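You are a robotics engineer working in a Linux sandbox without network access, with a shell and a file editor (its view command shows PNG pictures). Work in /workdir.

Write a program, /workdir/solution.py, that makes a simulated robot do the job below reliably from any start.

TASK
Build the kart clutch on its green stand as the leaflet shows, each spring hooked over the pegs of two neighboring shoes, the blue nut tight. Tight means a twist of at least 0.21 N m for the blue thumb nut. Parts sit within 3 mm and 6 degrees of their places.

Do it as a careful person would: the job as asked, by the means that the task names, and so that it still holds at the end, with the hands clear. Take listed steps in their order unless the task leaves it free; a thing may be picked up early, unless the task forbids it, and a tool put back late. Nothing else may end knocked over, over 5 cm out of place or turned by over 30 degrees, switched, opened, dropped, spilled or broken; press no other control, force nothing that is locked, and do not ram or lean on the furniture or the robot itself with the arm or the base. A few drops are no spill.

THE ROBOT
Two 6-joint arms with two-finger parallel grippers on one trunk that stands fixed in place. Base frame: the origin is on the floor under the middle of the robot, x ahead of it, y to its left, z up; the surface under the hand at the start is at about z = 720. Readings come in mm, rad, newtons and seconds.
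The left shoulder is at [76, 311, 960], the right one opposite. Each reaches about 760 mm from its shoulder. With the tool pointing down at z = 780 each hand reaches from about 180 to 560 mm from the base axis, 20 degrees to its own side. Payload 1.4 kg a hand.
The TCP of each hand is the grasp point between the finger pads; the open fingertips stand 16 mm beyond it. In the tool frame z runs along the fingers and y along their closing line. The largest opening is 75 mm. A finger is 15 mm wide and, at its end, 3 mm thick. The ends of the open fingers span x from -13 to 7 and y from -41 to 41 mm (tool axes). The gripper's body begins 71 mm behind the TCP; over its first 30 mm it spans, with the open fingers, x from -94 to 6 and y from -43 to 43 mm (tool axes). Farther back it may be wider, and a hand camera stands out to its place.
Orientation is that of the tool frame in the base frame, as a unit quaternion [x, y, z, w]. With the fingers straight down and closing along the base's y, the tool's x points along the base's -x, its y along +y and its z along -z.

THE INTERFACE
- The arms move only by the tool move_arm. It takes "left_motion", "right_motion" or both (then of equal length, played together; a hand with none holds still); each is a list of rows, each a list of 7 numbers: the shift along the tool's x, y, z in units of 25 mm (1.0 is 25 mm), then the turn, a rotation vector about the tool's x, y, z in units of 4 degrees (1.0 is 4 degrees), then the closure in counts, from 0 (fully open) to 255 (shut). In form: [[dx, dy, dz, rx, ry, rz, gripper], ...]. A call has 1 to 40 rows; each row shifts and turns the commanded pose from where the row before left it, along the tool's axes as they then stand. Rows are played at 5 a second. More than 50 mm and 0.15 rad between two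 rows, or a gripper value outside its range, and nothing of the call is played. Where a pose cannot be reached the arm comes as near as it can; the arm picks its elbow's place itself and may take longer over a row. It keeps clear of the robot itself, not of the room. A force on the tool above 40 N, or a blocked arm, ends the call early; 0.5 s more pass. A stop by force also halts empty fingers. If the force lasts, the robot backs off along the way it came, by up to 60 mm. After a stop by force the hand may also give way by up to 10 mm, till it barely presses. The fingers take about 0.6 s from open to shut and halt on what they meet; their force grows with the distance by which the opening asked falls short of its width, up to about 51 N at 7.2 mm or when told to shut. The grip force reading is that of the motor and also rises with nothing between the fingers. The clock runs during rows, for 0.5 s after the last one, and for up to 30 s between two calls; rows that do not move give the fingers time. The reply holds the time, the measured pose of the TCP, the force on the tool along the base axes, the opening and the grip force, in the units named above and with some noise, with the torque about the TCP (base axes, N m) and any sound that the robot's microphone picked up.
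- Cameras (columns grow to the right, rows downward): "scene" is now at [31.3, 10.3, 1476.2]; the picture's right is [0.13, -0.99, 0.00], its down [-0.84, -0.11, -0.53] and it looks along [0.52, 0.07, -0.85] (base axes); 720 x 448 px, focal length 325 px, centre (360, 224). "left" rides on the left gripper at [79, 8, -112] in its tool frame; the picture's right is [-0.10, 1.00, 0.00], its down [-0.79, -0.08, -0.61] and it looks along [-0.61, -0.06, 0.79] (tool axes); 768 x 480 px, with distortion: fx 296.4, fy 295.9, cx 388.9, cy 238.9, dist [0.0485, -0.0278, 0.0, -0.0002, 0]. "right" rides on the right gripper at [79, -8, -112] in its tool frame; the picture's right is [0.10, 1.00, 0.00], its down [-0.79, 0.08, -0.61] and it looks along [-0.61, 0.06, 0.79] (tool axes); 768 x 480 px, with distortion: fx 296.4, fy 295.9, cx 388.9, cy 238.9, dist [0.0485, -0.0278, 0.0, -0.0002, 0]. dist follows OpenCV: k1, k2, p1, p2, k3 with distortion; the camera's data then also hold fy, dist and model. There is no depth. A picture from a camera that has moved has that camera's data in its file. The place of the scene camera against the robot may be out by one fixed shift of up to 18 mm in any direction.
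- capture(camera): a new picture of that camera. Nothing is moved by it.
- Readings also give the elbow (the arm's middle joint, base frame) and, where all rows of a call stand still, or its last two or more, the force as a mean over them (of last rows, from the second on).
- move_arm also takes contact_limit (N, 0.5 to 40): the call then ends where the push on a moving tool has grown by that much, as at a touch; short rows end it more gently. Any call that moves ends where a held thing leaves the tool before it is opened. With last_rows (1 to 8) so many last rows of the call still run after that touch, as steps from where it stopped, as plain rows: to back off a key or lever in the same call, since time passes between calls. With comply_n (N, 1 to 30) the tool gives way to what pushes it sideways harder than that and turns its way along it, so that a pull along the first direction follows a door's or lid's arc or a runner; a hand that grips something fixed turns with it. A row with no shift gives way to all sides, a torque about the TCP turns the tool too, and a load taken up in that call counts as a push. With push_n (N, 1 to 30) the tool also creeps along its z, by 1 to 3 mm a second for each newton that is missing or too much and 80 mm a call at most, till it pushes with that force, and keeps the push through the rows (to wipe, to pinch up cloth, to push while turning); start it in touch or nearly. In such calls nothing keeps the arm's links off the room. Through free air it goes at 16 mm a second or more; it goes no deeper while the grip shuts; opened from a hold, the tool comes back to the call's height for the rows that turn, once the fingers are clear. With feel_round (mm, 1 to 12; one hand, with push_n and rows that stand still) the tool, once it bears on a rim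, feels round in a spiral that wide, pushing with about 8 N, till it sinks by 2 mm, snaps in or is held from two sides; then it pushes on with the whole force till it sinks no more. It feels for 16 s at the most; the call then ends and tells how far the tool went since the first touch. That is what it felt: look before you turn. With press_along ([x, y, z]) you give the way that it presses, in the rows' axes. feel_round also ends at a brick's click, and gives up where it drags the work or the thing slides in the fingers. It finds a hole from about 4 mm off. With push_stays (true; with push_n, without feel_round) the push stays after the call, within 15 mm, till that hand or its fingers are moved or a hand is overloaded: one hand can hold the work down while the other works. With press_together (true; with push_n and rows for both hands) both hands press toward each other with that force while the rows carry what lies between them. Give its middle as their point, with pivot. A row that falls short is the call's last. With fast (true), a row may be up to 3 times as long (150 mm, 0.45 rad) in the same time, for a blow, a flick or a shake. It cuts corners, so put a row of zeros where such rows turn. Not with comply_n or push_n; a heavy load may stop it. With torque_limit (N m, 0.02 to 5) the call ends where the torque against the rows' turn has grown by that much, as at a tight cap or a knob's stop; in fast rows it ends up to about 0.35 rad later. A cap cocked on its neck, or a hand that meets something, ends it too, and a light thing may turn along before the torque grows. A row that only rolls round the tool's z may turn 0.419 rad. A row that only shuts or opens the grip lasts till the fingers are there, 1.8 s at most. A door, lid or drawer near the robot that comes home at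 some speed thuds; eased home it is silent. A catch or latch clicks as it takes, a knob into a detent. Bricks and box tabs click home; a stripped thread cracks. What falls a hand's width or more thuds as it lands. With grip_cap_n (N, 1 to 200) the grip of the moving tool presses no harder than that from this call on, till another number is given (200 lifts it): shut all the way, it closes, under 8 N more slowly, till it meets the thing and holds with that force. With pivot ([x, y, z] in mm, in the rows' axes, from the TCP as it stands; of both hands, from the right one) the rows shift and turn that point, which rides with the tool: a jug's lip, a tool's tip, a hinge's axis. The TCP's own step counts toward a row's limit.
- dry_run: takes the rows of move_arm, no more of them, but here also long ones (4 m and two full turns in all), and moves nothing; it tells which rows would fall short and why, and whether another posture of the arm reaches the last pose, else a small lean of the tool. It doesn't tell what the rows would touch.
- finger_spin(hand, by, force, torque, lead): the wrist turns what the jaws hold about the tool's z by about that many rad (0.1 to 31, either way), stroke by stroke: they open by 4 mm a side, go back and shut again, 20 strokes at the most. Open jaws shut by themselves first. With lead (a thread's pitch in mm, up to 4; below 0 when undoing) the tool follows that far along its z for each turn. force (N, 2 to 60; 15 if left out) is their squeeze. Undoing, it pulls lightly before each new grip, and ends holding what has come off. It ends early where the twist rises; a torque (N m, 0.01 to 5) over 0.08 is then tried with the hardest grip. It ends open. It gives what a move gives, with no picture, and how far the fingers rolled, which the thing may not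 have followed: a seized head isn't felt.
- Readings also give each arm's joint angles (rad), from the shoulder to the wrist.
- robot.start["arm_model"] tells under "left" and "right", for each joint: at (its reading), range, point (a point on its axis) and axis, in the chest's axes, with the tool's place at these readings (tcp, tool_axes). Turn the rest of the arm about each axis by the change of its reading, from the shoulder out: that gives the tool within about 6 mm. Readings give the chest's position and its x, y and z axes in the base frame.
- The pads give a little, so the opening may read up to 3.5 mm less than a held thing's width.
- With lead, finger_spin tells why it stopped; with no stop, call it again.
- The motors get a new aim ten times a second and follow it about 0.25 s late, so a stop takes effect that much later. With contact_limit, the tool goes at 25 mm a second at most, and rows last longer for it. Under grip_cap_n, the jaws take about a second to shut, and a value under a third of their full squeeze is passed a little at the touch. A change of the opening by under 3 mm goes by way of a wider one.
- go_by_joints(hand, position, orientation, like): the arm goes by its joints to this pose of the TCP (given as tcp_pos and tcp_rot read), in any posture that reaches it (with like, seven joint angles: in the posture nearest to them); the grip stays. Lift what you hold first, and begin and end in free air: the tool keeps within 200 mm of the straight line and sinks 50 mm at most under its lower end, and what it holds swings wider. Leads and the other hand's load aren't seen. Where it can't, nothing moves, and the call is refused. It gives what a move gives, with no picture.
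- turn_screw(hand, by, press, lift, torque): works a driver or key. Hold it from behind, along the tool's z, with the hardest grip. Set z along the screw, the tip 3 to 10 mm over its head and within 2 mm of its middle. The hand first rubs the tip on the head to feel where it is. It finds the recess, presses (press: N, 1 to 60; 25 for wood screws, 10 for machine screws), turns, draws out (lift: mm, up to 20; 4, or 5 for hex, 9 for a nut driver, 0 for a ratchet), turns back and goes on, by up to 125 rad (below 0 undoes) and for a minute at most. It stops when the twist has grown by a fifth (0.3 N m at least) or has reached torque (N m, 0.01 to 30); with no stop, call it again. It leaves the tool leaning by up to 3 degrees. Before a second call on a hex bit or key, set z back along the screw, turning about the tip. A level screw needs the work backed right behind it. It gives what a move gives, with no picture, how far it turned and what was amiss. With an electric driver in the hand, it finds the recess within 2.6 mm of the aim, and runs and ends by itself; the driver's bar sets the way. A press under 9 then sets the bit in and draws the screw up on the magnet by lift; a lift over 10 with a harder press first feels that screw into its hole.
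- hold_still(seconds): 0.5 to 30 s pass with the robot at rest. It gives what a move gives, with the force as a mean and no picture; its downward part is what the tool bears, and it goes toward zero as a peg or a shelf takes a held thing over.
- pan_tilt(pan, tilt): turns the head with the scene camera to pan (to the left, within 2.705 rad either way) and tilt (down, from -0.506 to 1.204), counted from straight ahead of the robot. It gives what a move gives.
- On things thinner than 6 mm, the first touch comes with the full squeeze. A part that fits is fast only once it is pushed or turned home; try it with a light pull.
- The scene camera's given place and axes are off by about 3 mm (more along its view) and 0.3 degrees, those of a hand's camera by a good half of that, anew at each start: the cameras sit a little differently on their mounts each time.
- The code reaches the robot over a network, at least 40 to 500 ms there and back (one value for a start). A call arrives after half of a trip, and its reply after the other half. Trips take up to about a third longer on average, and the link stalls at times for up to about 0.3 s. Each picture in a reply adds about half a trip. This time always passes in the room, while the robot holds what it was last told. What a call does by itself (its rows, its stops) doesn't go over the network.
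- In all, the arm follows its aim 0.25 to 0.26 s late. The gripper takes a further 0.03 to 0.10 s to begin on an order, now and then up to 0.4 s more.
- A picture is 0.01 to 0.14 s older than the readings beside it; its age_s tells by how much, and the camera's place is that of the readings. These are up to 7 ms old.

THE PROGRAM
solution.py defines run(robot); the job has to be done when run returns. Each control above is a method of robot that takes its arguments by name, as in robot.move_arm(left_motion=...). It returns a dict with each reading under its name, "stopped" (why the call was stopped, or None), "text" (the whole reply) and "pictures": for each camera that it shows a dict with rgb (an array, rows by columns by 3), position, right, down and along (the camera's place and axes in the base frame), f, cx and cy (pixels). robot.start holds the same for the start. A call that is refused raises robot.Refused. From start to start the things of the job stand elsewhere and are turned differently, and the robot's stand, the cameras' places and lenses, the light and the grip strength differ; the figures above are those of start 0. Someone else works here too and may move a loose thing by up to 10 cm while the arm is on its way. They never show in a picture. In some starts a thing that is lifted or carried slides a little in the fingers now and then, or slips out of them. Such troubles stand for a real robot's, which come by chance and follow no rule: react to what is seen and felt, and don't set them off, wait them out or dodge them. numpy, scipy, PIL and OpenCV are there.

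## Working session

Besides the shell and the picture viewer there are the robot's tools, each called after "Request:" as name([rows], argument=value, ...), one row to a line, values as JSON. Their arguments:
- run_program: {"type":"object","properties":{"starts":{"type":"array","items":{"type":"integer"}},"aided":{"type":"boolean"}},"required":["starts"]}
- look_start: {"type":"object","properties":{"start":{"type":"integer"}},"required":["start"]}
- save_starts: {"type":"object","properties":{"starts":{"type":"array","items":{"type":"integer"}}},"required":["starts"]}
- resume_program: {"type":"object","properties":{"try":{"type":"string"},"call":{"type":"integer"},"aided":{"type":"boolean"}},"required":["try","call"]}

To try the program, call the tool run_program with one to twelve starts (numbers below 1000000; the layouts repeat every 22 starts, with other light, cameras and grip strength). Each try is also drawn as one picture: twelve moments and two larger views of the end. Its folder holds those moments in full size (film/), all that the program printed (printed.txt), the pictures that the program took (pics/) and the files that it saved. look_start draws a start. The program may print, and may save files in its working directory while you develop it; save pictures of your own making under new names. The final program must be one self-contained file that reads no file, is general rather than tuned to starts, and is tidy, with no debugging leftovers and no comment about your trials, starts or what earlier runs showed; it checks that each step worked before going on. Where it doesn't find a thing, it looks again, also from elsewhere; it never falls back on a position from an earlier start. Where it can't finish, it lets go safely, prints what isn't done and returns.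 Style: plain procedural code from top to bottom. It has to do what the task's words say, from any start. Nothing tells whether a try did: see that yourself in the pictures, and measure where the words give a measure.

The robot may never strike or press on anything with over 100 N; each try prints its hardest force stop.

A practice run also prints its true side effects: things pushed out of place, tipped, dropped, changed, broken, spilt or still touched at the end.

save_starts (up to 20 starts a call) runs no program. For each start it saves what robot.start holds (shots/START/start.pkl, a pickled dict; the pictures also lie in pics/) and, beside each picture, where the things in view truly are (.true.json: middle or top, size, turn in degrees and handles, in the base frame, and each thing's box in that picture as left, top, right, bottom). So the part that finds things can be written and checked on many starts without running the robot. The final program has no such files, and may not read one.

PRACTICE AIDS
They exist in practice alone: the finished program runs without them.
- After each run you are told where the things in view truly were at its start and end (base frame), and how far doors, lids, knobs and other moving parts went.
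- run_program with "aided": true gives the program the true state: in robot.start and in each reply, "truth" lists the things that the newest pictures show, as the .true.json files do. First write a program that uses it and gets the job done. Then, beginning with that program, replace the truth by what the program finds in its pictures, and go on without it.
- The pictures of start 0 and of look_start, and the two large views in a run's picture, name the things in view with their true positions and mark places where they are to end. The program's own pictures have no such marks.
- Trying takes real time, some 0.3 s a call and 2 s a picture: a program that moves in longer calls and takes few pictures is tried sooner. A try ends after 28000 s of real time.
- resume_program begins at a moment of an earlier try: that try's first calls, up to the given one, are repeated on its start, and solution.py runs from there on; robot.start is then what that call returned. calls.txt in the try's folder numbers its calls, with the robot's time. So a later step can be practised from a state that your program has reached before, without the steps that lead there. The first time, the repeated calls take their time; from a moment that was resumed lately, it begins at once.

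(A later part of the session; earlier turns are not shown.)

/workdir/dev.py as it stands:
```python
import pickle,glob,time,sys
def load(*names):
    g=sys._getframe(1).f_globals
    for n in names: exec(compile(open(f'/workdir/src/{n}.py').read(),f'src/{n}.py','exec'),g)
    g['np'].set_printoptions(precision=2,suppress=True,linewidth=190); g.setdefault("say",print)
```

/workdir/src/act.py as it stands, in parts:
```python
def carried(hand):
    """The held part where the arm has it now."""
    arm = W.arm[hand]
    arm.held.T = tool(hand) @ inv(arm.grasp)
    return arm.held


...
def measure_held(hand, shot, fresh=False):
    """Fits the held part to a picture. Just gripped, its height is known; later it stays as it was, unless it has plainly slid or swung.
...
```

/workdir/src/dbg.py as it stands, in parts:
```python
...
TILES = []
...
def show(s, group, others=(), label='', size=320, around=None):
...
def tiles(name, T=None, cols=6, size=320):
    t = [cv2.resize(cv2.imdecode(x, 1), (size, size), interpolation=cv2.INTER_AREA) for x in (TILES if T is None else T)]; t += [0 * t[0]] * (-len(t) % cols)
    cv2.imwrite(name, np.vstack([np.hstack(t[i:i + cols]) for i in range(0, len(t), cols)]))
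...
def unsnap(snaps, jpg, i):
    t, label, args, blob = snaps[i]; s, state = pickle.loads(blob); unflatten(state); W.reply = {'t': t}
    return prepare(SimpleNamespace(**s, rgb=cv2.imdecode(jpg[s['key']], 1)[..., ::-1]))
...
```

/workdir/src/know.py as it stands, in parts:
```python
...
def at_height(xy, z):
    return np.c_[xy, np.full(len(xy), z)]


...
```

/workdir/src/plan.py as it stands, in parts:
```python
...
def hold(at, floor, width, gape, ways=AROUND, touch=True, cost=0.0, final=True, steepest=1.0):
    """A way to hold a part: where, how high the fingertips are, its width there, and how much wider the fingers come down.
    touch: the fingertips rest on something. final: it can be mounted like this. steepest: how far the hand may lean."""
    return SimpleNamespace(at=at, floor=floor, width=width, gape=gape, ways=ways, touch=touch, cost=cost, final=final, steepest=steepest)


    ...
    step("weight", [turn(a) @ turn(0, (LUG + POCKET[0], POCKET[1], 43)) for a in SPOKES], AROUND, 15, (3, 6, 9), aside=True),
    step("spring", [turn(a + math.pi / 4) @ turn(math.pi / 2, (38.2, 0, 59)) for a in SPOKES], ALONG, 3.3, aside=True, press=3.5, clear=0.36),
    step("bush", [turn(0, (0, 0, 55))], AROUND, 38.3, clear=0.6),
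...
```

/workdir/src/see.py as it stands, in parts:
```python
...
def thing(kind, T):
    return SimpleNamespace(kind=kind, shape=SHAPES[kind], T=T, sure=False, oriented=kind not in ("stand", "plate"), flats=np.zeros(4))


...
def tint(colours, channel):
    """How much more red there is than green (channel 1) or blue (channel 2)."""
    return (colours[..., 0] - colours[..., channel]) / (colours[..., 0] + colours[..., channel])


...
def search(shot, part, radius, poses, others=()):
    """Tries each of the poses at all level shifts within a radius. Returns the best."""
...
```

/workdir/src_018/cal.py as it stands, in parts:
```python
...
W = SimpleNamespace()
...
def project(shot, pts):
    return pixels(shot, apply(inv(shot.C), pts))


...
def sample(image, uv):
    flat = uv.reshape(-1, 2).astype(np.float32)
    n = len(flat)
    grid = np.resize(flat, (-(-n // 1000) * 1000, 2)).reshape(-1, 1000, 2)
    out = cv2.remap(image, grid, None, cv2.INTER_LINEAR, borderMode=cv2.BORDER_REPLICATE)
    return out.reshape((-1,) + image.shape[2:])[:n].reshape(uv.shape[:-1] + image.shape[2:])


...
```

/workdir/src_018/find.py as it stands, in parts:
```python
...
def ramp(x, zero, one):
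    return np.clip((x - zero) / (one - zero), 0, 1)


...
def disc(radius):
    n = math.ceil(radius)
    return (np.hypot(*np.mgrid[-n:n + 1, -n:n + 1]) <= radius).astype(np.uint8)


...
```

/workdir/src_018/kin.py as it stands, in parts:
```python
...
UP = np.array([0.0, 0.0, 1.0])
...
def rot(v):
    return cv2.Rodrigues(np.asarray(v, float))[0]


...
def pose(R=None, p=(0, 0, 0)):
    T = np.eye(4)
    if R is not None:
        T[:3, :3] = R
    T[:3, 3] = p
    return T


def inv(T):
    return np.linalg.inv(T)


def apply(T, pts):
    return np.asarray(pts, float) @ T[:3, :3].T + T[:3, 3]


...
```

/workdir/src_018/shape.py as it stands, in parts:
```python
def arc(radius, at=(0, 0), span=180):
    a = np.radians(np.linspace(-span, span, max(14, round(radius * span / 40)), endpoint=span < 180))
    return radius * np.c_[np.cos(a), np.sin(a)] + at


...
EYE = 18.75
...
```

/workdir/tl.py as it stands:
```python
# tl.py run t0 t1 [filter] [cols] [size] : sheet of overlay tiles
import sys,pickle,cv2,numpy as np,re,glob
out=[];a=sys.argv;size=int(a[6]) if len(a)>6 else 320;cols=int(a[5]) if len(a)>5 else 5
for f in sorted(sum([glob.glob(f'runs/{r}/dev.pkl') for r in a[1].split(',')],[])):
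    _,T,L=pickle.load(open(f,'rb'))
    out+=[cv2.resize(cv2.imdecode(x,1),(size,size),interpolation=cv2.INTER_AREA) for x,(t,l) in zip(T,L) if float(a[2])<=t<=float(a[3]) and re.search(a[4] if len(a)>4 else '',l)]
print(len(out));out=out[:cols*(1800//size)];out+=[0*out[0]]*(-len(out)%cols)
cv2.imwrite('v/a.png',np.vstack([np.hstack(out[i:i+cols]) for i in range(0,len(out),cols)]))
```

```bash
cd /workdir && cat > t85.py <<'EOF'
import pickle,glob,sys,numpy as np
free=[]
for f in sorted(glob.glob(sys.argv[1]+'/calls.pkl')):
    C,D=pickle.load(open(f,'rb')); M=[c for c in C if c[1]=='move_arm']; out=[]
    S=[i for i,c in enumerate(M) if 'torque_limit' in c[2]]
    for i in S:
        h='left' if 'left_motion' in M[i][2] else 'right'
        b,a=M[i-1][3],M[i][3]; st=a['stopped']
        if st: out.append('#%d pre %.2f F%.0f row %s/%d'%(i and S.index(i)-len(S),b[h+'_wrist_torque'][2],np.hypot(*b[h+'_ft_force'][:2]),st.split()[3],len(M[i][2][h+'_motion'])))
        else: free.append(b[h+'_wrist_torque'][2])
    print(f[5:16],' | '.join(out))
print(len(free),np.percentile(free,[0,5,25,50,75,95,100]))
print(st)
EOF
python3 t85.py 'runs/022*'
```

```text
022_start13 #-2 pre -0.11 F0 row 4/26 | #-1 pre 0.11 F9 row 6/26
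022_start40 #-12 pre 0.04 F10 row 4/26 | #-3 pre -0.01 F9 row 4/26 | #-2 pre 0.11 F11 row 20/26 | #-1 pre 0.08 F6 row 4/26
022_start61 #-2 pre -0.10 F13 row 10/21 | #-1 pre 0.05 F8 row 5/21
022_start67 #-2 pre -0.10 F9 row 3/26 | #-1 pre 0.11 F11 row 4/26
022_start71 #-2 pre 0.05 F9 row 5/21 | #-1 pre 0.13 F9 row 6/21
022_start73 #-2 pre -0.06 F7 row 21/26 | #-1 pre 0.10 F7 row 5/26
022_start74 #-2 pre -0.03 F11 row 18/26 | #-1 pre 0.06 F7 row 5/26
022_start75 #-2 pre -0.08 F10 row 22/26 | #-1 pre 0.15 F11 row 3/26
022_start78 #-2 pre -0.04 F8 row 23/26 | #-1 pre 0.08 F1 row 5/26
022_start80 #-2 pre -0.10 F14 row 16/24 | #-1 pre 0.05 F7 row 7/24
022_start81 #-4 pre -0.03 F7 row 4/26 | #-2 pre 0.05 F9 row 18/26 | #-1 pre 0.08 F9 row 4/26
022_start85 #-2 pre -0.04 F9 row 21/24 | #-1 pre -0.13 F11 row 4/24
226 [-0.16   -0.1275 -0.09   -0.05   -0.01    0.08    0.13  ]
stopped in row 4 (left hand): the torque grew by the amount asked; the commanded pose is now the measured one
```

```bash
cd /workdir && awk '$1>1235 && $1<2080' runs/022_start61/log.txt | cut -c1-150 | grep -v -E "stand 0|#|held|down|TRUTH" | awk '/peck/{n++; if(n>1 && n%10) next} !/peck/{n=0} {print}' | head -90; grep TRUTH runs/022_start61/log.txt | awk '$1>1235 && $1<2080' | grep -o -E "^ *[0-9]+|spring r[0-9]+ a[0-9]+ z[0-9]+ y-?[0-9]+" | tr '\n' ' ' | sed 's/spring//g'
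```

```text
1236   seated 0.67 [0.32 0.03 0.31] tilt 0.7
1236 pick spring [ 630.92 -376.12  731.4 ] right w 45.5 tilt 36 way -90 cost 9.3
1254   grip 44.0 45.5 57.7 [-0.32 -0.02 -3.53]
1257 relay spring inf
1265 SETBACK the spring slipped out of the fingers
1283 seek spring [344.23  89.5  720.  ] True
1283 pick spring [344.23  89.5  720.  ] left w 7.1 tilt 24 way 180 cost 5.0
1298   grip 6.5 7.1 57.6 [ 2.97 -1.16  0.44]
1301 mount spring 1 cost 4.4 psi -40
1318   peck [0. 0.] [-3.54 -0.1   4.76] [-1.28 -2.    2.04]
1335   slid [ 0.44 -1.18 -0.28] 0
1337   drawn 0.0 0.1 [-0.57 -0.55  1.08]
1342   seated 0.23 [ 0.33  0.53 -0.15] tilt 0.6
1342   raised 0.37 [0.49 0.31 3.59]
1351   seated 0.30 [ 0.23 -0.46  0.5 ] tilt 0.8
1351   raised 0.32 [0.11 0.27 3.41]
1358   seated 0.29 [ 0.36 -0.08  0.08] tilt 3.0
1358   raised 0.31 [-0.31  0.15  3.32]
1358 SETBACK the spring has not gone home
1358 pick spring [535.16 -11.7  782.63] left w 7.1 tilt 36 way 180 cost 5.8
1365 SETBACK the spring is not where it was
1380 seek spring [534.54 -13.48 779.01] True
1380 pick spring [534.54 -13.48 779.01] left w 7.1 tilt 57 way 180 cost 6.7
1394   grip 6.5 7.1 57.4 [2.8  0.75 0.46]
1396 relay spring 5.768152583698083
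1411 pick spring [311.86 -61.61 720.  ] left w 7.1 tilt 36 way 180 cost 5.8
1425   grip 7.0 7.1 58.2 [1.69 0.75 0.55]
1428 mount spring 1 cost 3.5 psi -46
1443   peck [0. 0.] [ 0.07 -3.31  6.44] [ 4.37 -4.35  1.06]
1517   peck [ 0.  -0.3] [-0.54  1.66  2.18] [ 2.4   0.27 -1.13]
1599   peck [ 0.  -0.3] [1.55 0.38 7.45] [ 2.23  0.06 -0.88]
1682   peck [ 2.1 -3. ] [ 2.27 -1.51  5.34] [ 4.83 -3.85 -0.73]
1685 SETBACK the spring does not go on
1685 relay spring inf
1715 pick spring [317.32 -66.7  720.  ] left w 7.1 tilt 36 way 180 cost 5.8
1743   grip 6.4 7.1 58.1 [3.6  2.39 0.41]
1745 mount spring 1 cost 3.4 psi -49
1762   peck [0. 0.] [-1.58 -1.85  7.2 ] [-1.41 -1.27  2.08]
1804   slid [0.71 0.72 0.55] 0
1806   drawn 0.0 -3.3 [ 4.29 -0.28  2.65]
1809   drawn 4.0 1.1 [0.85 2.53 2.89]
1812   drawn -1.3 -0.9 [2.52 1.43 1.98]
1814   drawn 1.0 -1.2 [2.79 1.24 2.76]
1816   drawn 2.5 -1.3 [2.57 0.85 1.04]
1819   drawn 4.1 0.4 [0.97 1.57 2.72]
1824   seated 0.31 [ 0.03  0.31 -0.39] tilt 0.3
1824   raised 0.31 [-0.06  0.15  3.19]
1831   seated 0.33 [ 0.11  0.41 -0.19] tilt 2.9
1831   raised 0.27 [0.27 0.6  3.4 ]
1839   seated 0.41 [ 0.27 -0.01 -0.  ] tilt 0.6
1839   raised 0.28 [ 0.72 -0.05  3.63]
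1857 straighten [1.16 0.7  1.32 0.99] (0, 'right', 36.0, np.float64(1.898448130046288))
1885   grip 25.7 25.6 57.8 [1.22 0.15 0.37]
1887   drawn 0.0 -0.4 [-0.44  0.15  0.06]
1904 straighten [0.65 0.05 0.15 0.45] None
1904 pick bush [540.81 283.38 719.97] left w 24.7 tilt 36 way -0 cost 2.5
1928   grip 23.8 24.7 58.5 [1.78 1.04 1.12]
1931 mount bush 0 cost 0.2 psi -28
1946   peck [0. 0.] [-1.05  1.25  5.06] [  0.95   0.31 -11.82]
1950   slid [ 1.03 -0.05 -1.01] 0
1954   seated 0.70 [0.18 0.22 0.05] tilt 0.1
1954 pick guard [622.49 209.62 720.  ] left w 32.6 tilt 36 way -0 cost 2.6
1971   grip 33.4 32.6 57.8 [ 1.78 -1.71  0.74]
1974 mount guard 0 cost 0.1 psi -43
1990   peck [0. 0.] [ 0.74 -0.03  7.75] [ 5.24 -4.44  0.15]
2000   slid [ 0.34  0.21 -0.22] 0
2005   seated 0.71 [0.03 0.07 0.34] tilt 0.2
2005 pick drum [461.68  86.62 720.06] left w 41 tilt 12 way -45 cost 3.2
2020   grip 38.3 41 58.9 [ 0.85 -1.21  1.2 ]
2024 relay drum inf
2038 pick drum [271.32 -82.21 720.  ] right w 41 tilt -12 way 45 cost 2.2
2061   grip 38.8 41 57.6 [ 0.62 -0.45  1.03]
2064 mount drum 0 cost 1.2 psi -89
1236  r38 a47 z63 y46  r39 a46 z63 y47  r39 a46 z63 y49 1257  r38 a47 z63 y46  r39 a46 z63 y47  r39 a46 z63 y49 1265  r38 a47 z63 y46  r39 a46 z63 y47  r39 a46 z63 y49 1283  r38 a47 z63 y46  r39 a46 z63 y47  r39 a46 z63 y49 1301  r38 a47 z63 y46  r39 a46 z63 y47  r39 a46 z63 y49 1358  r37 a39 z63 y42  r37 a44 z63 y57  r38 a39 z63 y38  r39 a38 z63 y38 1365  r37 a39 z63 y42  r37 a44 z63 y57  r38 a39 z63 y38  r39 a38 z63 y38 1380  r37 a39 z63 y42  r37 a44 z63 y57  r38 a39 z63 y38  r39 a38 z63 y38 1396  r37 a48 z84 y56  r38 a38 z63 y41  r38 a39 z63 y38  r39 a38 z63 y38 1411  r38 a38 z63 y41  r38 a39 z63 y38  r39 a38 z63 y38 1428  r38 a38 z63 y41  r38 a39 z63 y38  r39 a38 z63 y38 1685  r38 a39 z63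 y40  r38 a41 z90 y41  r39 a38 z63 y38  r39 a38 z63 y39 1715  r38 a39 z63 y40  r39 a38 z63 y38  r39 a38 z63 y39 1745  r38 a39 z63 y40  r39 a38 z63 y38  r39 a38 z63 y39 1857  r38 a41 z63 y44  r38 a43 z63 y44  r39 a42 z63 y42  r42 a44 z64 y51 1904  r37 a45 z63 y47  r39 a45 z63 y48  r40 a46 z63 y45  r42 a47 z64 y54 1904  r37 a45 z63 y47  r39 a45 z63 y48  r40 a46 z63 y45  r42 a47 z64 y54 1931  r37 a45 z63 y47  r39 a45 z63 y48  r40 a46 z63 y45  r42 a47 z64 y54 1954  r37 a46 z63 y47  r39 a46 z63 y48  r40 a47 z63 y45  r42 a47 z64 y54 1974  r37 a46 z63 y47  r39 a46 z63 y48  r40 a47 z63 y45  r42 a47 z64 y54 2005  r37 a46 z63 y48  r39 a46 z63 y49  r40 a47 z63 y46  r42 a48 z63 y55 2024  r37 a46 z63 y48  r39 a46 z63 y49  r40 a47 z63 y46  r42 a48 z63 y55 2038  r37 a46 z63 y48  r39 a46 z63 y49  r40 a47 z63 y46  r42 a48 z63 y55 2064  r37 a46 z63 y48  r39 a46 z63 y49  r40 a47 z63 y46  r42 a48 z63 y55 
```

```bash
cd /workdir && python3 tl.py '022_start61' 1335 1842 'seated' 3 400; grep -h -A12 "mount spring" runs/02[12]*/log.txt >/dev/null; python3 - <<'EOF'
import re,glob
for f in sorted(glob.glob('runs/02[12]*/log.txt')):
    k=None;out=[]
    for l in open(f):
        m=re.search(r' mount (\w+) (\d)',l)
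        if m: k=m[1]; out+=['|'] if k=='spring' else []
        m=re.search(r'seated (\S+)',l)
        if m and k=='spring': out.append(m[1][1:])
    print(f[5:16],' '.join(out))
EOF
```

```text
6
021_start10 | .75 | .73 | .69 | .72
021_start13 
021_start16 | .78 | .76 | .74 | .74
021_start22 | .79 | .73 | .77 | .78
021_start40 | .67 | .65 | .67 | .59
021_start45 | .65 | .62 | .63 | .57
021_start46 | .79 | .67 | .75 | .67
021_start50 | .78 | .81 | .76 | .72
021_start55 | .22 .23 .24 | .68 | .70 | .67 | .69
021_start58 | .73 | .79 | .72 | .70
021_start61 | .69 | .68 | .66 | .61
021_start8/ | .65 | .70 | .59 | .63
022_start13 | .71 | .73 | .71 | .68
022_start40 | .69 | .68 | .66 | .59
022_start61 | .70 | .67 | .67 | .23 .30 .29 | | .31 .33 .41
022_start67 | .73 | .74 | .71 | .64
022_start71 | .73 | .65 | .73 | .58
022_start73 | .73 | .72 | .72 | .68
022_start74 | .70 | .74 | .72 | .66
022_start75 | .73 | .75 | .68 | .65
022_start78 | .76 | .77 | .65 | .80
022_start80 | .69 | .68 | .59 | .67
022_start81 | .71 | .69 | .76 | .61
022_start85 | .77 | .69 | .68 | .67
```

View /workdir/v/a.png

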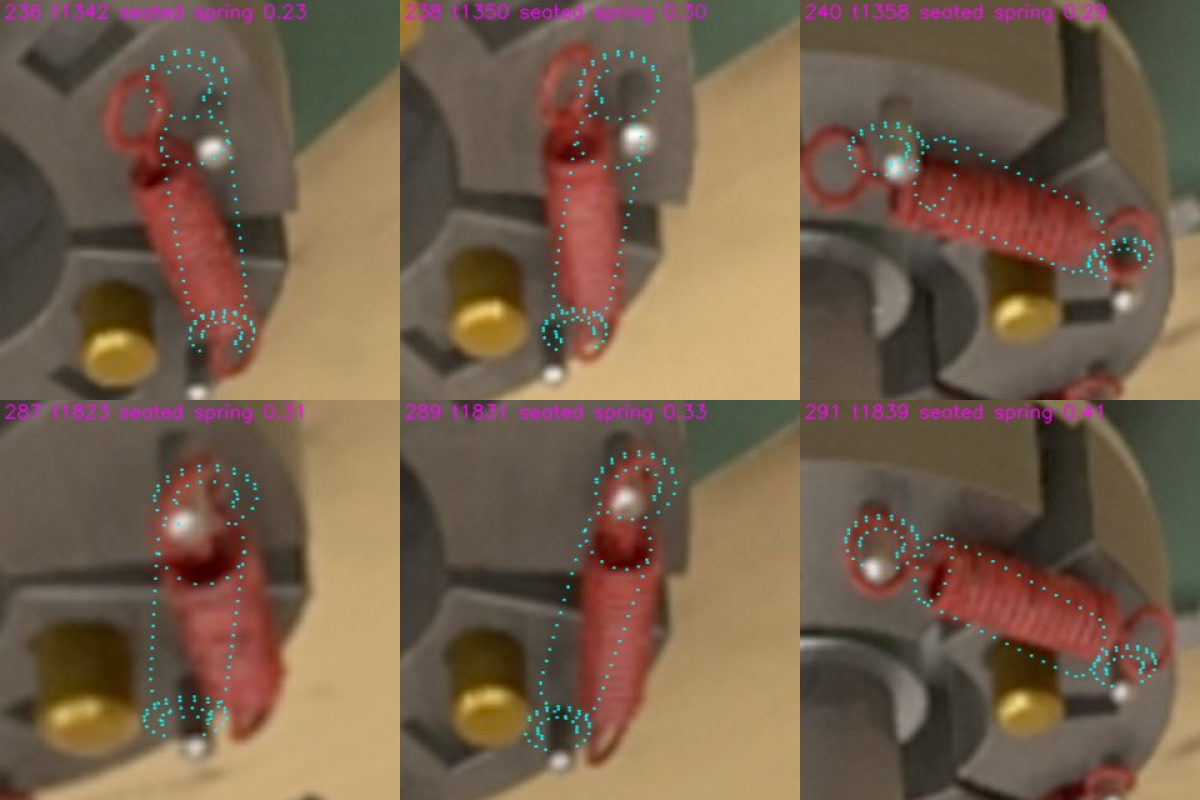

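```bash
cd /workdir && python3 tl.py '022_start61' 1240 1450 '(track|held|spring 0)' 6 260; sed -n 86,90p src/shape.py | cut -c1-220; sed -i 's/press=3.5, clear=0.36/press=3.5, clear=0.5/' src/plan.py
```

```text
24
    "weight": solid(prism(arc(4.4), 0.8, 24.2, rounded=True)),
    "spring": solid(prism(arc(3.55), -11.8, 11.8, frame=pose(rot([0, math.pi / 2, 0]), [0, 0, 3.7])),
                    *[prism(arc(r, (x, 0)), 3.5, 3.9, hole=r < 3) for x in (-EYE, EYE) for r in (4, 2.5)]),
    "bush": solid(prism(arc(12.35), 1, 39, rounded=True), prism(arc(11), 0, 40, hole=True)),
    "guard": solid(prism(arc(46), 0, 1.3), prism(arc(16.3), 1.3, 10.3), prism(arc(13.2), 0, 10.3, hole=True)),
```

View /workdir/v/a.png

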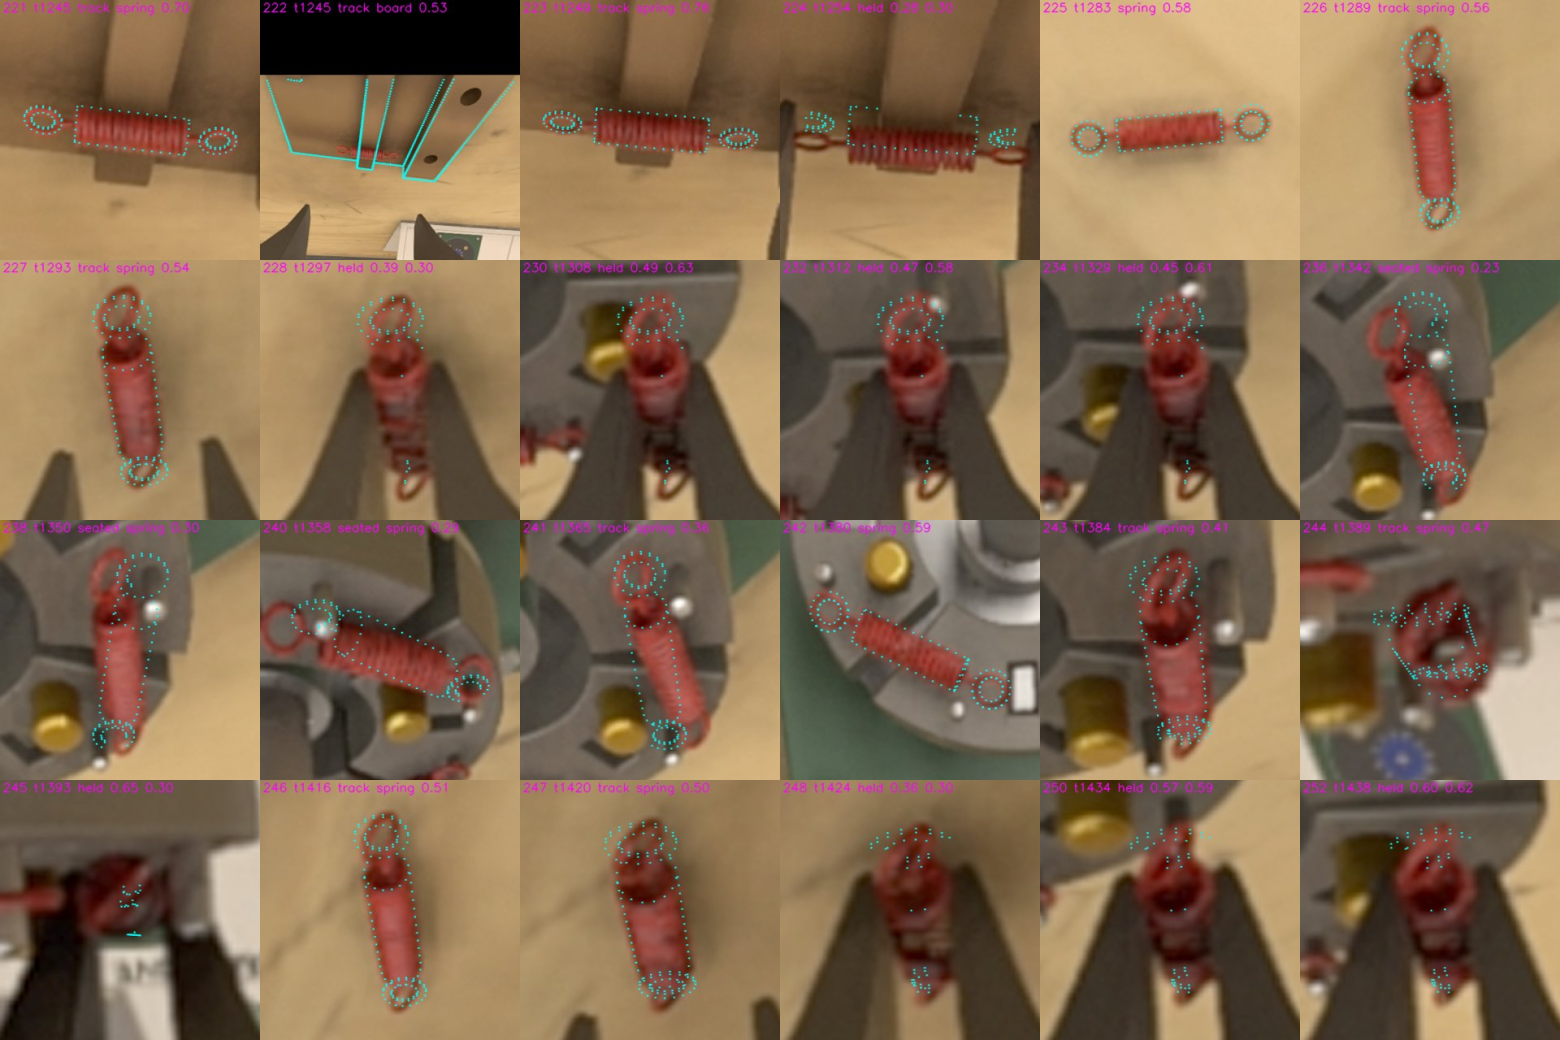

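```bash
cd /workdir && ls runs/022_start61/pics | wc -l; ls runs/022_start61/pics | sed -n '1,6p;200,204p'; python3 - <<'EOF'
import json,glob
f=sorted(glob.glob('shots/3/pics/*scene.true.json'))[0]
d=json.load(open(f)); print([k for k in d]); print([x for x in d['things'] if 'spring' in x['name']][0])
EOF
```

```text
540
000_left.json
000_left.png
000_right.json
000_right.png
000_scene.json
000_scene.png
271_right.png
275_right.json
275_right.png
279_right.json
279_right.png
['time_s', 'things']
{'name': 'red spring', 'centre': [362.0, -287.0, 735.0], 'size': [45.0, 8.0, 8.0], 'yaw': -91.0, 'tilt': 0, 'foot_top_z': [731.0, 739.0]}
```

```bash
cd /workdir && sed -n 1,72p src/shape.py | cut -c1-200
```

```text
def arc(radius, at=(0, 0), span=180):
    a = np.radians(np.linspace(-span, span, max(14, round(radius * span / 40)), endpoint=span < 180))
    return radius * np.c_[np.cos(a), np.sin(a)] + at


def oblong(length, width, at=(0, 0)):
    return np.array([[1, -1], [1, 1], [-1, 1], [-1, -1]]) * [length / 2, width / 2] + at


def dee(radius, flat):
    """A circle with a flat toward +x."""
    return -arc(radius, span=180 - math.degrees(math.acos(flat / radius)))


def cog(tip, root, teeth):
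    a = (np.repeat(np.arange(teeth), 4) + np.tile([-0.36, -0.07, 0.07, 0.36], teeth)) * 2 * math.pi / teeth
    return np.c_[np.cos(a), np.sin(a)] * np.tile([root, tip, tip, root], teeth)[:, None]


def prism(outline, low, high, hole=False, rounded=False, frame=None):
    return SimpleNamespace(outline=outline[::-1] if hole else outline, low=low, high=high, hole=hole, rounded=rounded, frame=frame)


def prism_edges(p):
    """Points on a prism's edges: place, direction, the normals of the two faces, and whether it shows only as an outline."""
    rows = []
    step = np.roll(p.outline, -1, 0) - p.outline
    along = np.c_[step / np.linalg.norm(step, axis=1)[:, None], np.zeros(len(step))]
    out = np.cross(along, UP)
    height = p.high - p.low
    for i, corner in enumerate(p.outline):
        n = max(1, round(np.linalg.norm(step[i]) / 1.5))
        for k in range(n):
            xy = corner + step[i] * (k + 0.5) / n
            rows.append([*xy, p.high, *along[i], *out[i], *UP, p.rounded])
            rows.append([*xy, p.low, *along[i], *out[i], *-UP, p.rounded])
        n = round(height / 2)
        for k in range(n if n > 1 else 0):
            rows.append([*corner, p.low + height * (k + 0.5) / n, *UP, *out[i - 1], *out[i], out[i] @ out[i - 1] > 0.8])
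    rows = np.array(rows)
    if p.frame is not None:
        rows[:, :12] = (rows[:, :12].reshape(-1, 3) @ p.frame[:3, :3].T).reshape(-1, 12)
        rows[:, :3] += p.frame[:3, 3]
    return rows


def solid(*prisms):
    """A part made of prisms: its edges and a map of its heights, at four cells to the millimetre."""
    edges = [prism_edges(p) for p in prisms]
    rows = np.vstack(edges)
    half = math.ceil(abs(rows[:, :2]).max()) + 2
    relief = np.zeros((8 * half, 8 * half), np.float32)
    for p in prisms:
        if p.frame is None:
            cv2.fillPoly(relief, [np.round((p.outline + half) * 64).astype(np.int32)], 0 if p.hole else p.high, shift=4)
    j, i = np.nonzero(relief[::16, ::16])
    cloud = np.vstack([rows[rows[:, 2] > 0, :3], np.c_[4 * i - half, 4 * j - half, relief[16 * j, 16 * i]]])
    cloud = cloud[np.unique(np.round(cloud / 2.5), axis=0, return_index=True)[1]]
    cloud = cloud[np.argsort(-cloud[:, 2], kind="stable")]
    tops = cloud[np.unique(np.round(cloud[:, :2] / 12), axis=0, return_index=True)[1]]
    return SimpleNamespace(cloud=cloud, tops=tops, points=rows[:, :3], along=rows[:, 3:6], faces=rows[:, 6:12].reshape(-1, 2, 3), smooth=rows[:, 12] > 0, relief=relief, half=half,
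                           height=rows[:, 2].max() + rows[:, 2].min(), radius=np.linalg.norm(rows[:, :2], axis=1).max(), prisms=prisms, owner=np.repeat(np.arange(len(edges)), [len(e) for e in edges]))


def ring(outer, inner, low, high):
    return prism(arc(outer), low, high), prism(arc(inner), low, high, hole=True)


def turn(angle, p=(0, 0, 0)):
    return pose(rot(UP * angle), p)
```

```bash
cd /workdir && cat > t86.py <<'EOF'
from dev import *
load(*'kin cal shape hand see find mot know plan act fix nut job dbg'.split())
say=lambda *a:None
ROLLS=np.radians(np.arange(-70,71,5))
def rolled(T,a):
    return T @ pose(None,3.7*UP) @ pose(rot([a,0,0])) @ pose(None,-3.7*UP)
def roll_scores(shot,T):
    red=tint(shot.soft,1); out=[]
    shifts=np.stack(np.meshgrid(*[np.arange(-3,3.1,1.0)]*2),-1).reshape(-1,1,2)
    for a in ROLLS:
        s=0
        for x in (-EYE,EYE):
            ring=arc(3.25,span=135)*[np.sign(x),1]
            uv=project(shot,apply(rolled(T,a),at_height(ring+[x,0],3.7)))
            seen=sample(shot.free,uv)>0
            s+=(sample(red,uv+shifts)*seen).mean(1).max()
        out.append(s)
    return np.array(out)
if __name__=='__main__':
  T_=[]
  for f in sorted(glob.glob(sys.argv[1]+'/snaps.pkl')):
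    S,J=pickle.load(open(f,'rb')); o=[]
    for i,s in enumerate(S):
        if s[1]=='held' and s[2][1]:
            if pickle.loads(s[3])[1][4][s[2][0]]['hold'].width not in (7.1,45.5): continue
            shot=unsnap(S,J,i); h=s[2][0]
            measure_held(h,shot,True); p=carried(h)
            sc=roll_scores(shot,p.T); a=ROLLS[sc.argmax()]
            o.append('%s%.0f:%.0f(%.2f)'%('E' if W.arm[h].hold.width>10 else 't',math.degrees(W.arm[h].tilt),math.degrees(a),sc.max()/sc[14]))
            if abs(a)>0.15: show(shot,[thing('spring',rolled(p.T,a))],(),'%s %s'%(f[14:16],o[-1])); T_.append(TILES[-1])
    print(f[5:16],' '.join(o))
  tiles('v/a.png',T_[:24],6,260)
EOF
python3 t86.py 'runs/022*'
```

```text
022_start13 t0:-65(1.17) t0:-60(1.11) t0:60(1.07) t0:-60(1.18) t0:-60(1.17) t0:65(1.21) E24:20(1.01) t12:-60(1.25)
022_start40 t0:65(1.05) t0:-60(1.11) t0:-65(1.12) t-12:70(1.14) t0:-60(1.04) E24:35(1.19) t12:-60(1.09) E-30:10(1.06) t12:-55(1.36)
022_start61 t12:-70(1.22) t0:70(1.15) t24:-60(1.32) E24:35(1.10) t24:-70(1.23) E36:15(1.08) t24:65(1.75) t57:50(3.24) t36:-70(2.83) t36:-70(1.75)
022_start67 t0:-65(1.15) t0:-60(1.16) t0:55(1.13) t0:-60(1.08) t12:65(1.28) t0:60(1.09) t-24:70(1.14) t24:-55(1.31)
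022_start71 t12:70(1.36) t0:-70(1.33) t0:70(1.56) t0:65(1.09) t24:-55(1.32) t12:-70(1.16) t24:-70(1.35)
022_start73 t0:-70(1.18) t12:-60(1.16) t0:-60(1.16) t0:65(1.24) t0:40(1.15) t12:-55(1.12) t0:45(1.08) t24:-55(1.32)
022_start74 t0:60(1.13) t12:65(1.26) t0:55(1.07) t0:65(1.08) t0:65(1.13) t12:65(1.27) t0:65(1.08) t12:-60(1.20)
022_start75 t0:-70(1.11) t0:-65(1.19) t0:-65(1.12) t0:60(1.13) t12:50(1.18) t24:70(1.36)
022_start78 t0:-55(1.13) t0:65(1.10) t0:70(1.12) t0:-65(1.06) t0:-65(1.35) t12:-60(1.18) t-12:65(1.18) t-24:-60(1.09)
022_start80 t0:-70(1.19) t0:60(1.10) t0:60(1.19) t0:50(1.12) t12:65(1.55) t0:45(1.15) t24:65(1.17)
022_start81 t0:-65(1.09) t0:70(1.15) t0:70(1.16) t0:-65(1.07) t0:-65(1.06) t0:65(1.04) t-12:-70(1.16) t24:-65(1.30)
022_start85 t0:-70(1.19) t12:60(1.24) t0:-70(1.14) t24:70(1.14) t12:70(1.32) t12:60(1.27)
```

```bash
cd /workdir && python3 - <<'EOF'
s=open('t86.py').read()
a=s.index('def roll_scores'); b=s.index("if __name__")
s=s[:a]+'''def roll_scores(shot,T):
    red,scores=tint(shot.soft,1),0
    shifts=np.stack(np.meshgrid(*[np.arange(-3,3.1,1.0)]*2),-1).reshape(-1,1,2)
    coil=project(shot,apply(T,[(x,y,z) for x in (-12.5,12.5) for y,z in arc(4,(0,3.7))]))
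    free=cv2.fillConvexPoly(shot.free.copy(),cv2.convexHull(np.round(coil).astype(np.int32)),0)
    for x in (-EYE,EYE):
        centre=apply(T,[[x,0,3.7]])
        scale=shot.K[0,0]/apply(inv(shot.C),centre)[0,2]
        uv=project(shot,centre)+np.argwhere(disc(5.5*scale))-math.ceil(5.5*scale)
        uv=uv[sample(free,uv)>0]
        if len(uv)<30: continue
        patches=sample(red,uv+shifts); patches-=patches.mean(1,keepdims=True)
        wires=np.array([ramp(cdist(uv,project(shot,apply(rolled(T,a),at_height(arc(20)*3.25/20+[x,0],3.7)))).min(1),0.7*scale+1.2,0.7*scale-1.2) for a in ROLLS])
        wires-=wires.mean(1,keepdims=True)
        scores=scores+(wires@patches.T).max(1)/(np.linalg.norm(wires,axis=1)+1e-6)
    return scores+0*ROLLS
'''+s[b:]
open('t86.py','w').write(s)
EOF
python3 t86.py 'runs/02[12]*'
```

```text
021_start10 t0:-5(1.00) t0:-5(1.00) t0:-5(1.00) t12:0(1.00) t-12:5(1.00) t12:0(1.00) E24:0(1.00) t24:0(1.00)
021_start13 
021_start16 t0:-5(1.00) t12:-5(1.01) t0:-5(1.00) t0:0(1.00) t-12:-5(1.00) t12:0(1.00) E24:-5(1.00) t24:0(1.00)
021_start22 t0:0(1.00) t0:5(1.00) t0:-5(1.00) t12:0(1.00) t0:-5(1.00) t12:0(1.00) t12:0(1.00) t12:0(1.00)
021_start40 t0:-5(1.00) t0:5(1.00) t0:0(1.00) t0:5(1.00) t-12:-10(1.01) t12:0(1.00) E24:70(1.01) t12:-5(1.00)
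021_start45 t0:0(1.00) t0:10(1.01) t0:0(1.00) t0:0(1.00) t12:0(1.00) t0:5(1.00) t-24:-15(1.00) t24:0(1.00)
021_start46 t0:0(1.00) t0:0(1.00) t0:0(1.00) t24:5(1.00) t0:0(1.00) t0:0(1.00) E-24:5(1.00) t12:0(1.00)
021_start50 t0:-10(1.01) t0:0(1.00) t0:0(1.00) t0:0(1.00) t0:-5(1.00) t0:0(1.00) t0:-5(1.00) t24:-5(1.00)
021_start55 t0:-10(1.01) t12:0(1.00) t0:0(1.00) t0:-5(1.00) t0:0(1.00) t24:5(1.00) t-12:10(1.00) t24:0(1.00)
021_start58 t0:-10(1.01) t0:0(1.00) t0:5(1.00) t12:0(1.00) t0:-5(1.00) t24:0(1.00)
021_start61 t12:5(1.00) t0:0(1.00) t24:0(1.00) E24:0(1.00) t24:0(1.00) E36:-10(1.08) t24:0(1.00)
021_start8/ t0:-5(1.00) t12:0(1.00) t0:-5(1.00) t0:5(1.00) t0:-5(1.00) t12:0(1.00) t0:0(1.00) t12:0(1.00)
022_start13 t0:0(1.00) t0:5(1.00) t0:-5(1.00) t0:5(1.00) t0:-5(1.01) t0:5(1.00) E24:0(1.00) t12:0(1.00)
022_start40 t0:-5(1.00) t0:5(1.00) t0:5(1.00) t-12:0(1.00) t0:5(1.00) E24:35(3.24) t12:0(1.00) E-30:5(1.00) t12:0(1.00)
022_start61 t12:5(1.00) t0:0(1.00) t24:0(1.00) E24:0(1.00) t24:0(1.00) E36:15(1.31) t24:50(1.80) t57:65(inf) t36:50(1.38) t36:45(1.30)
022_start67 t0:-5(1.00) t0:5(1.00) t0:5(1.00) t0:0(1.00) t12:5(1.00) t0:0(1.00) t-24:10(1.00) t24:0(1.00)
022_start71 t12:5(1.00) t0:-5(1.00) t0:0(1.00) t0:-10(1.01) t24:-5(1.00) t12:5(1.00) t24:-5(1.01)
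022_start73 t0:0(1.00) t12:5(1.00) t0:-5(1.00) t0:5(1.00) t0:-5(1.01) t12:0(1.00) t0:5(1.00) t24:0(1.00)
022_start74 t0:-10(1.00) t12:0(1.00) t0:5(1.00) t0:-5(1.00) t0:-10(1.01) t12:0(1.00) t0:-5(1.00) t12:0(1.00)
022_start75 t0:0(1.00) t0:5(1.00) t0:0(1.00) t0:0(1.00) t12:0(1.00) t24:0(1.00)
022_start78 t0:5(1.00) t0:0(1.00) t0:0(1.00) t0:0(1.00) t0:0(1.00) t12:0(1.00) t-12:0(1.00) t-24:10(1.00)
022_start80 t0:-10(1.01) t0:0(1.00) t0:0(1.00) t0:-15(1.00) t12:25(1.19) t0:0(1.00) t24:0(1.00)
022_start81 t0:-5(1.00) t0:-5(1.00) t0:-5(1.01) t0:-5(1.00) t0:5(1.00) t0:-5(1.00) t-12:-10(1.01) t24:0(1.00)
022_start85 t0:0(1.00) t12:0(1.00) t0:0(1.00) t24:0(1.00) t12:-5(1.00) t12:0(1.00)/workdir/t86.py:33: RuntimeWarning: divide by zero encountered in scalar divide
  o.append('%s%.0f:%.0f(%.2f)'%('E' if W.arm[h].hold.width>10 else 't',math.degrees(W.arm[h].tilt),math.degrees(a),sc.max()/sc[14]))
```

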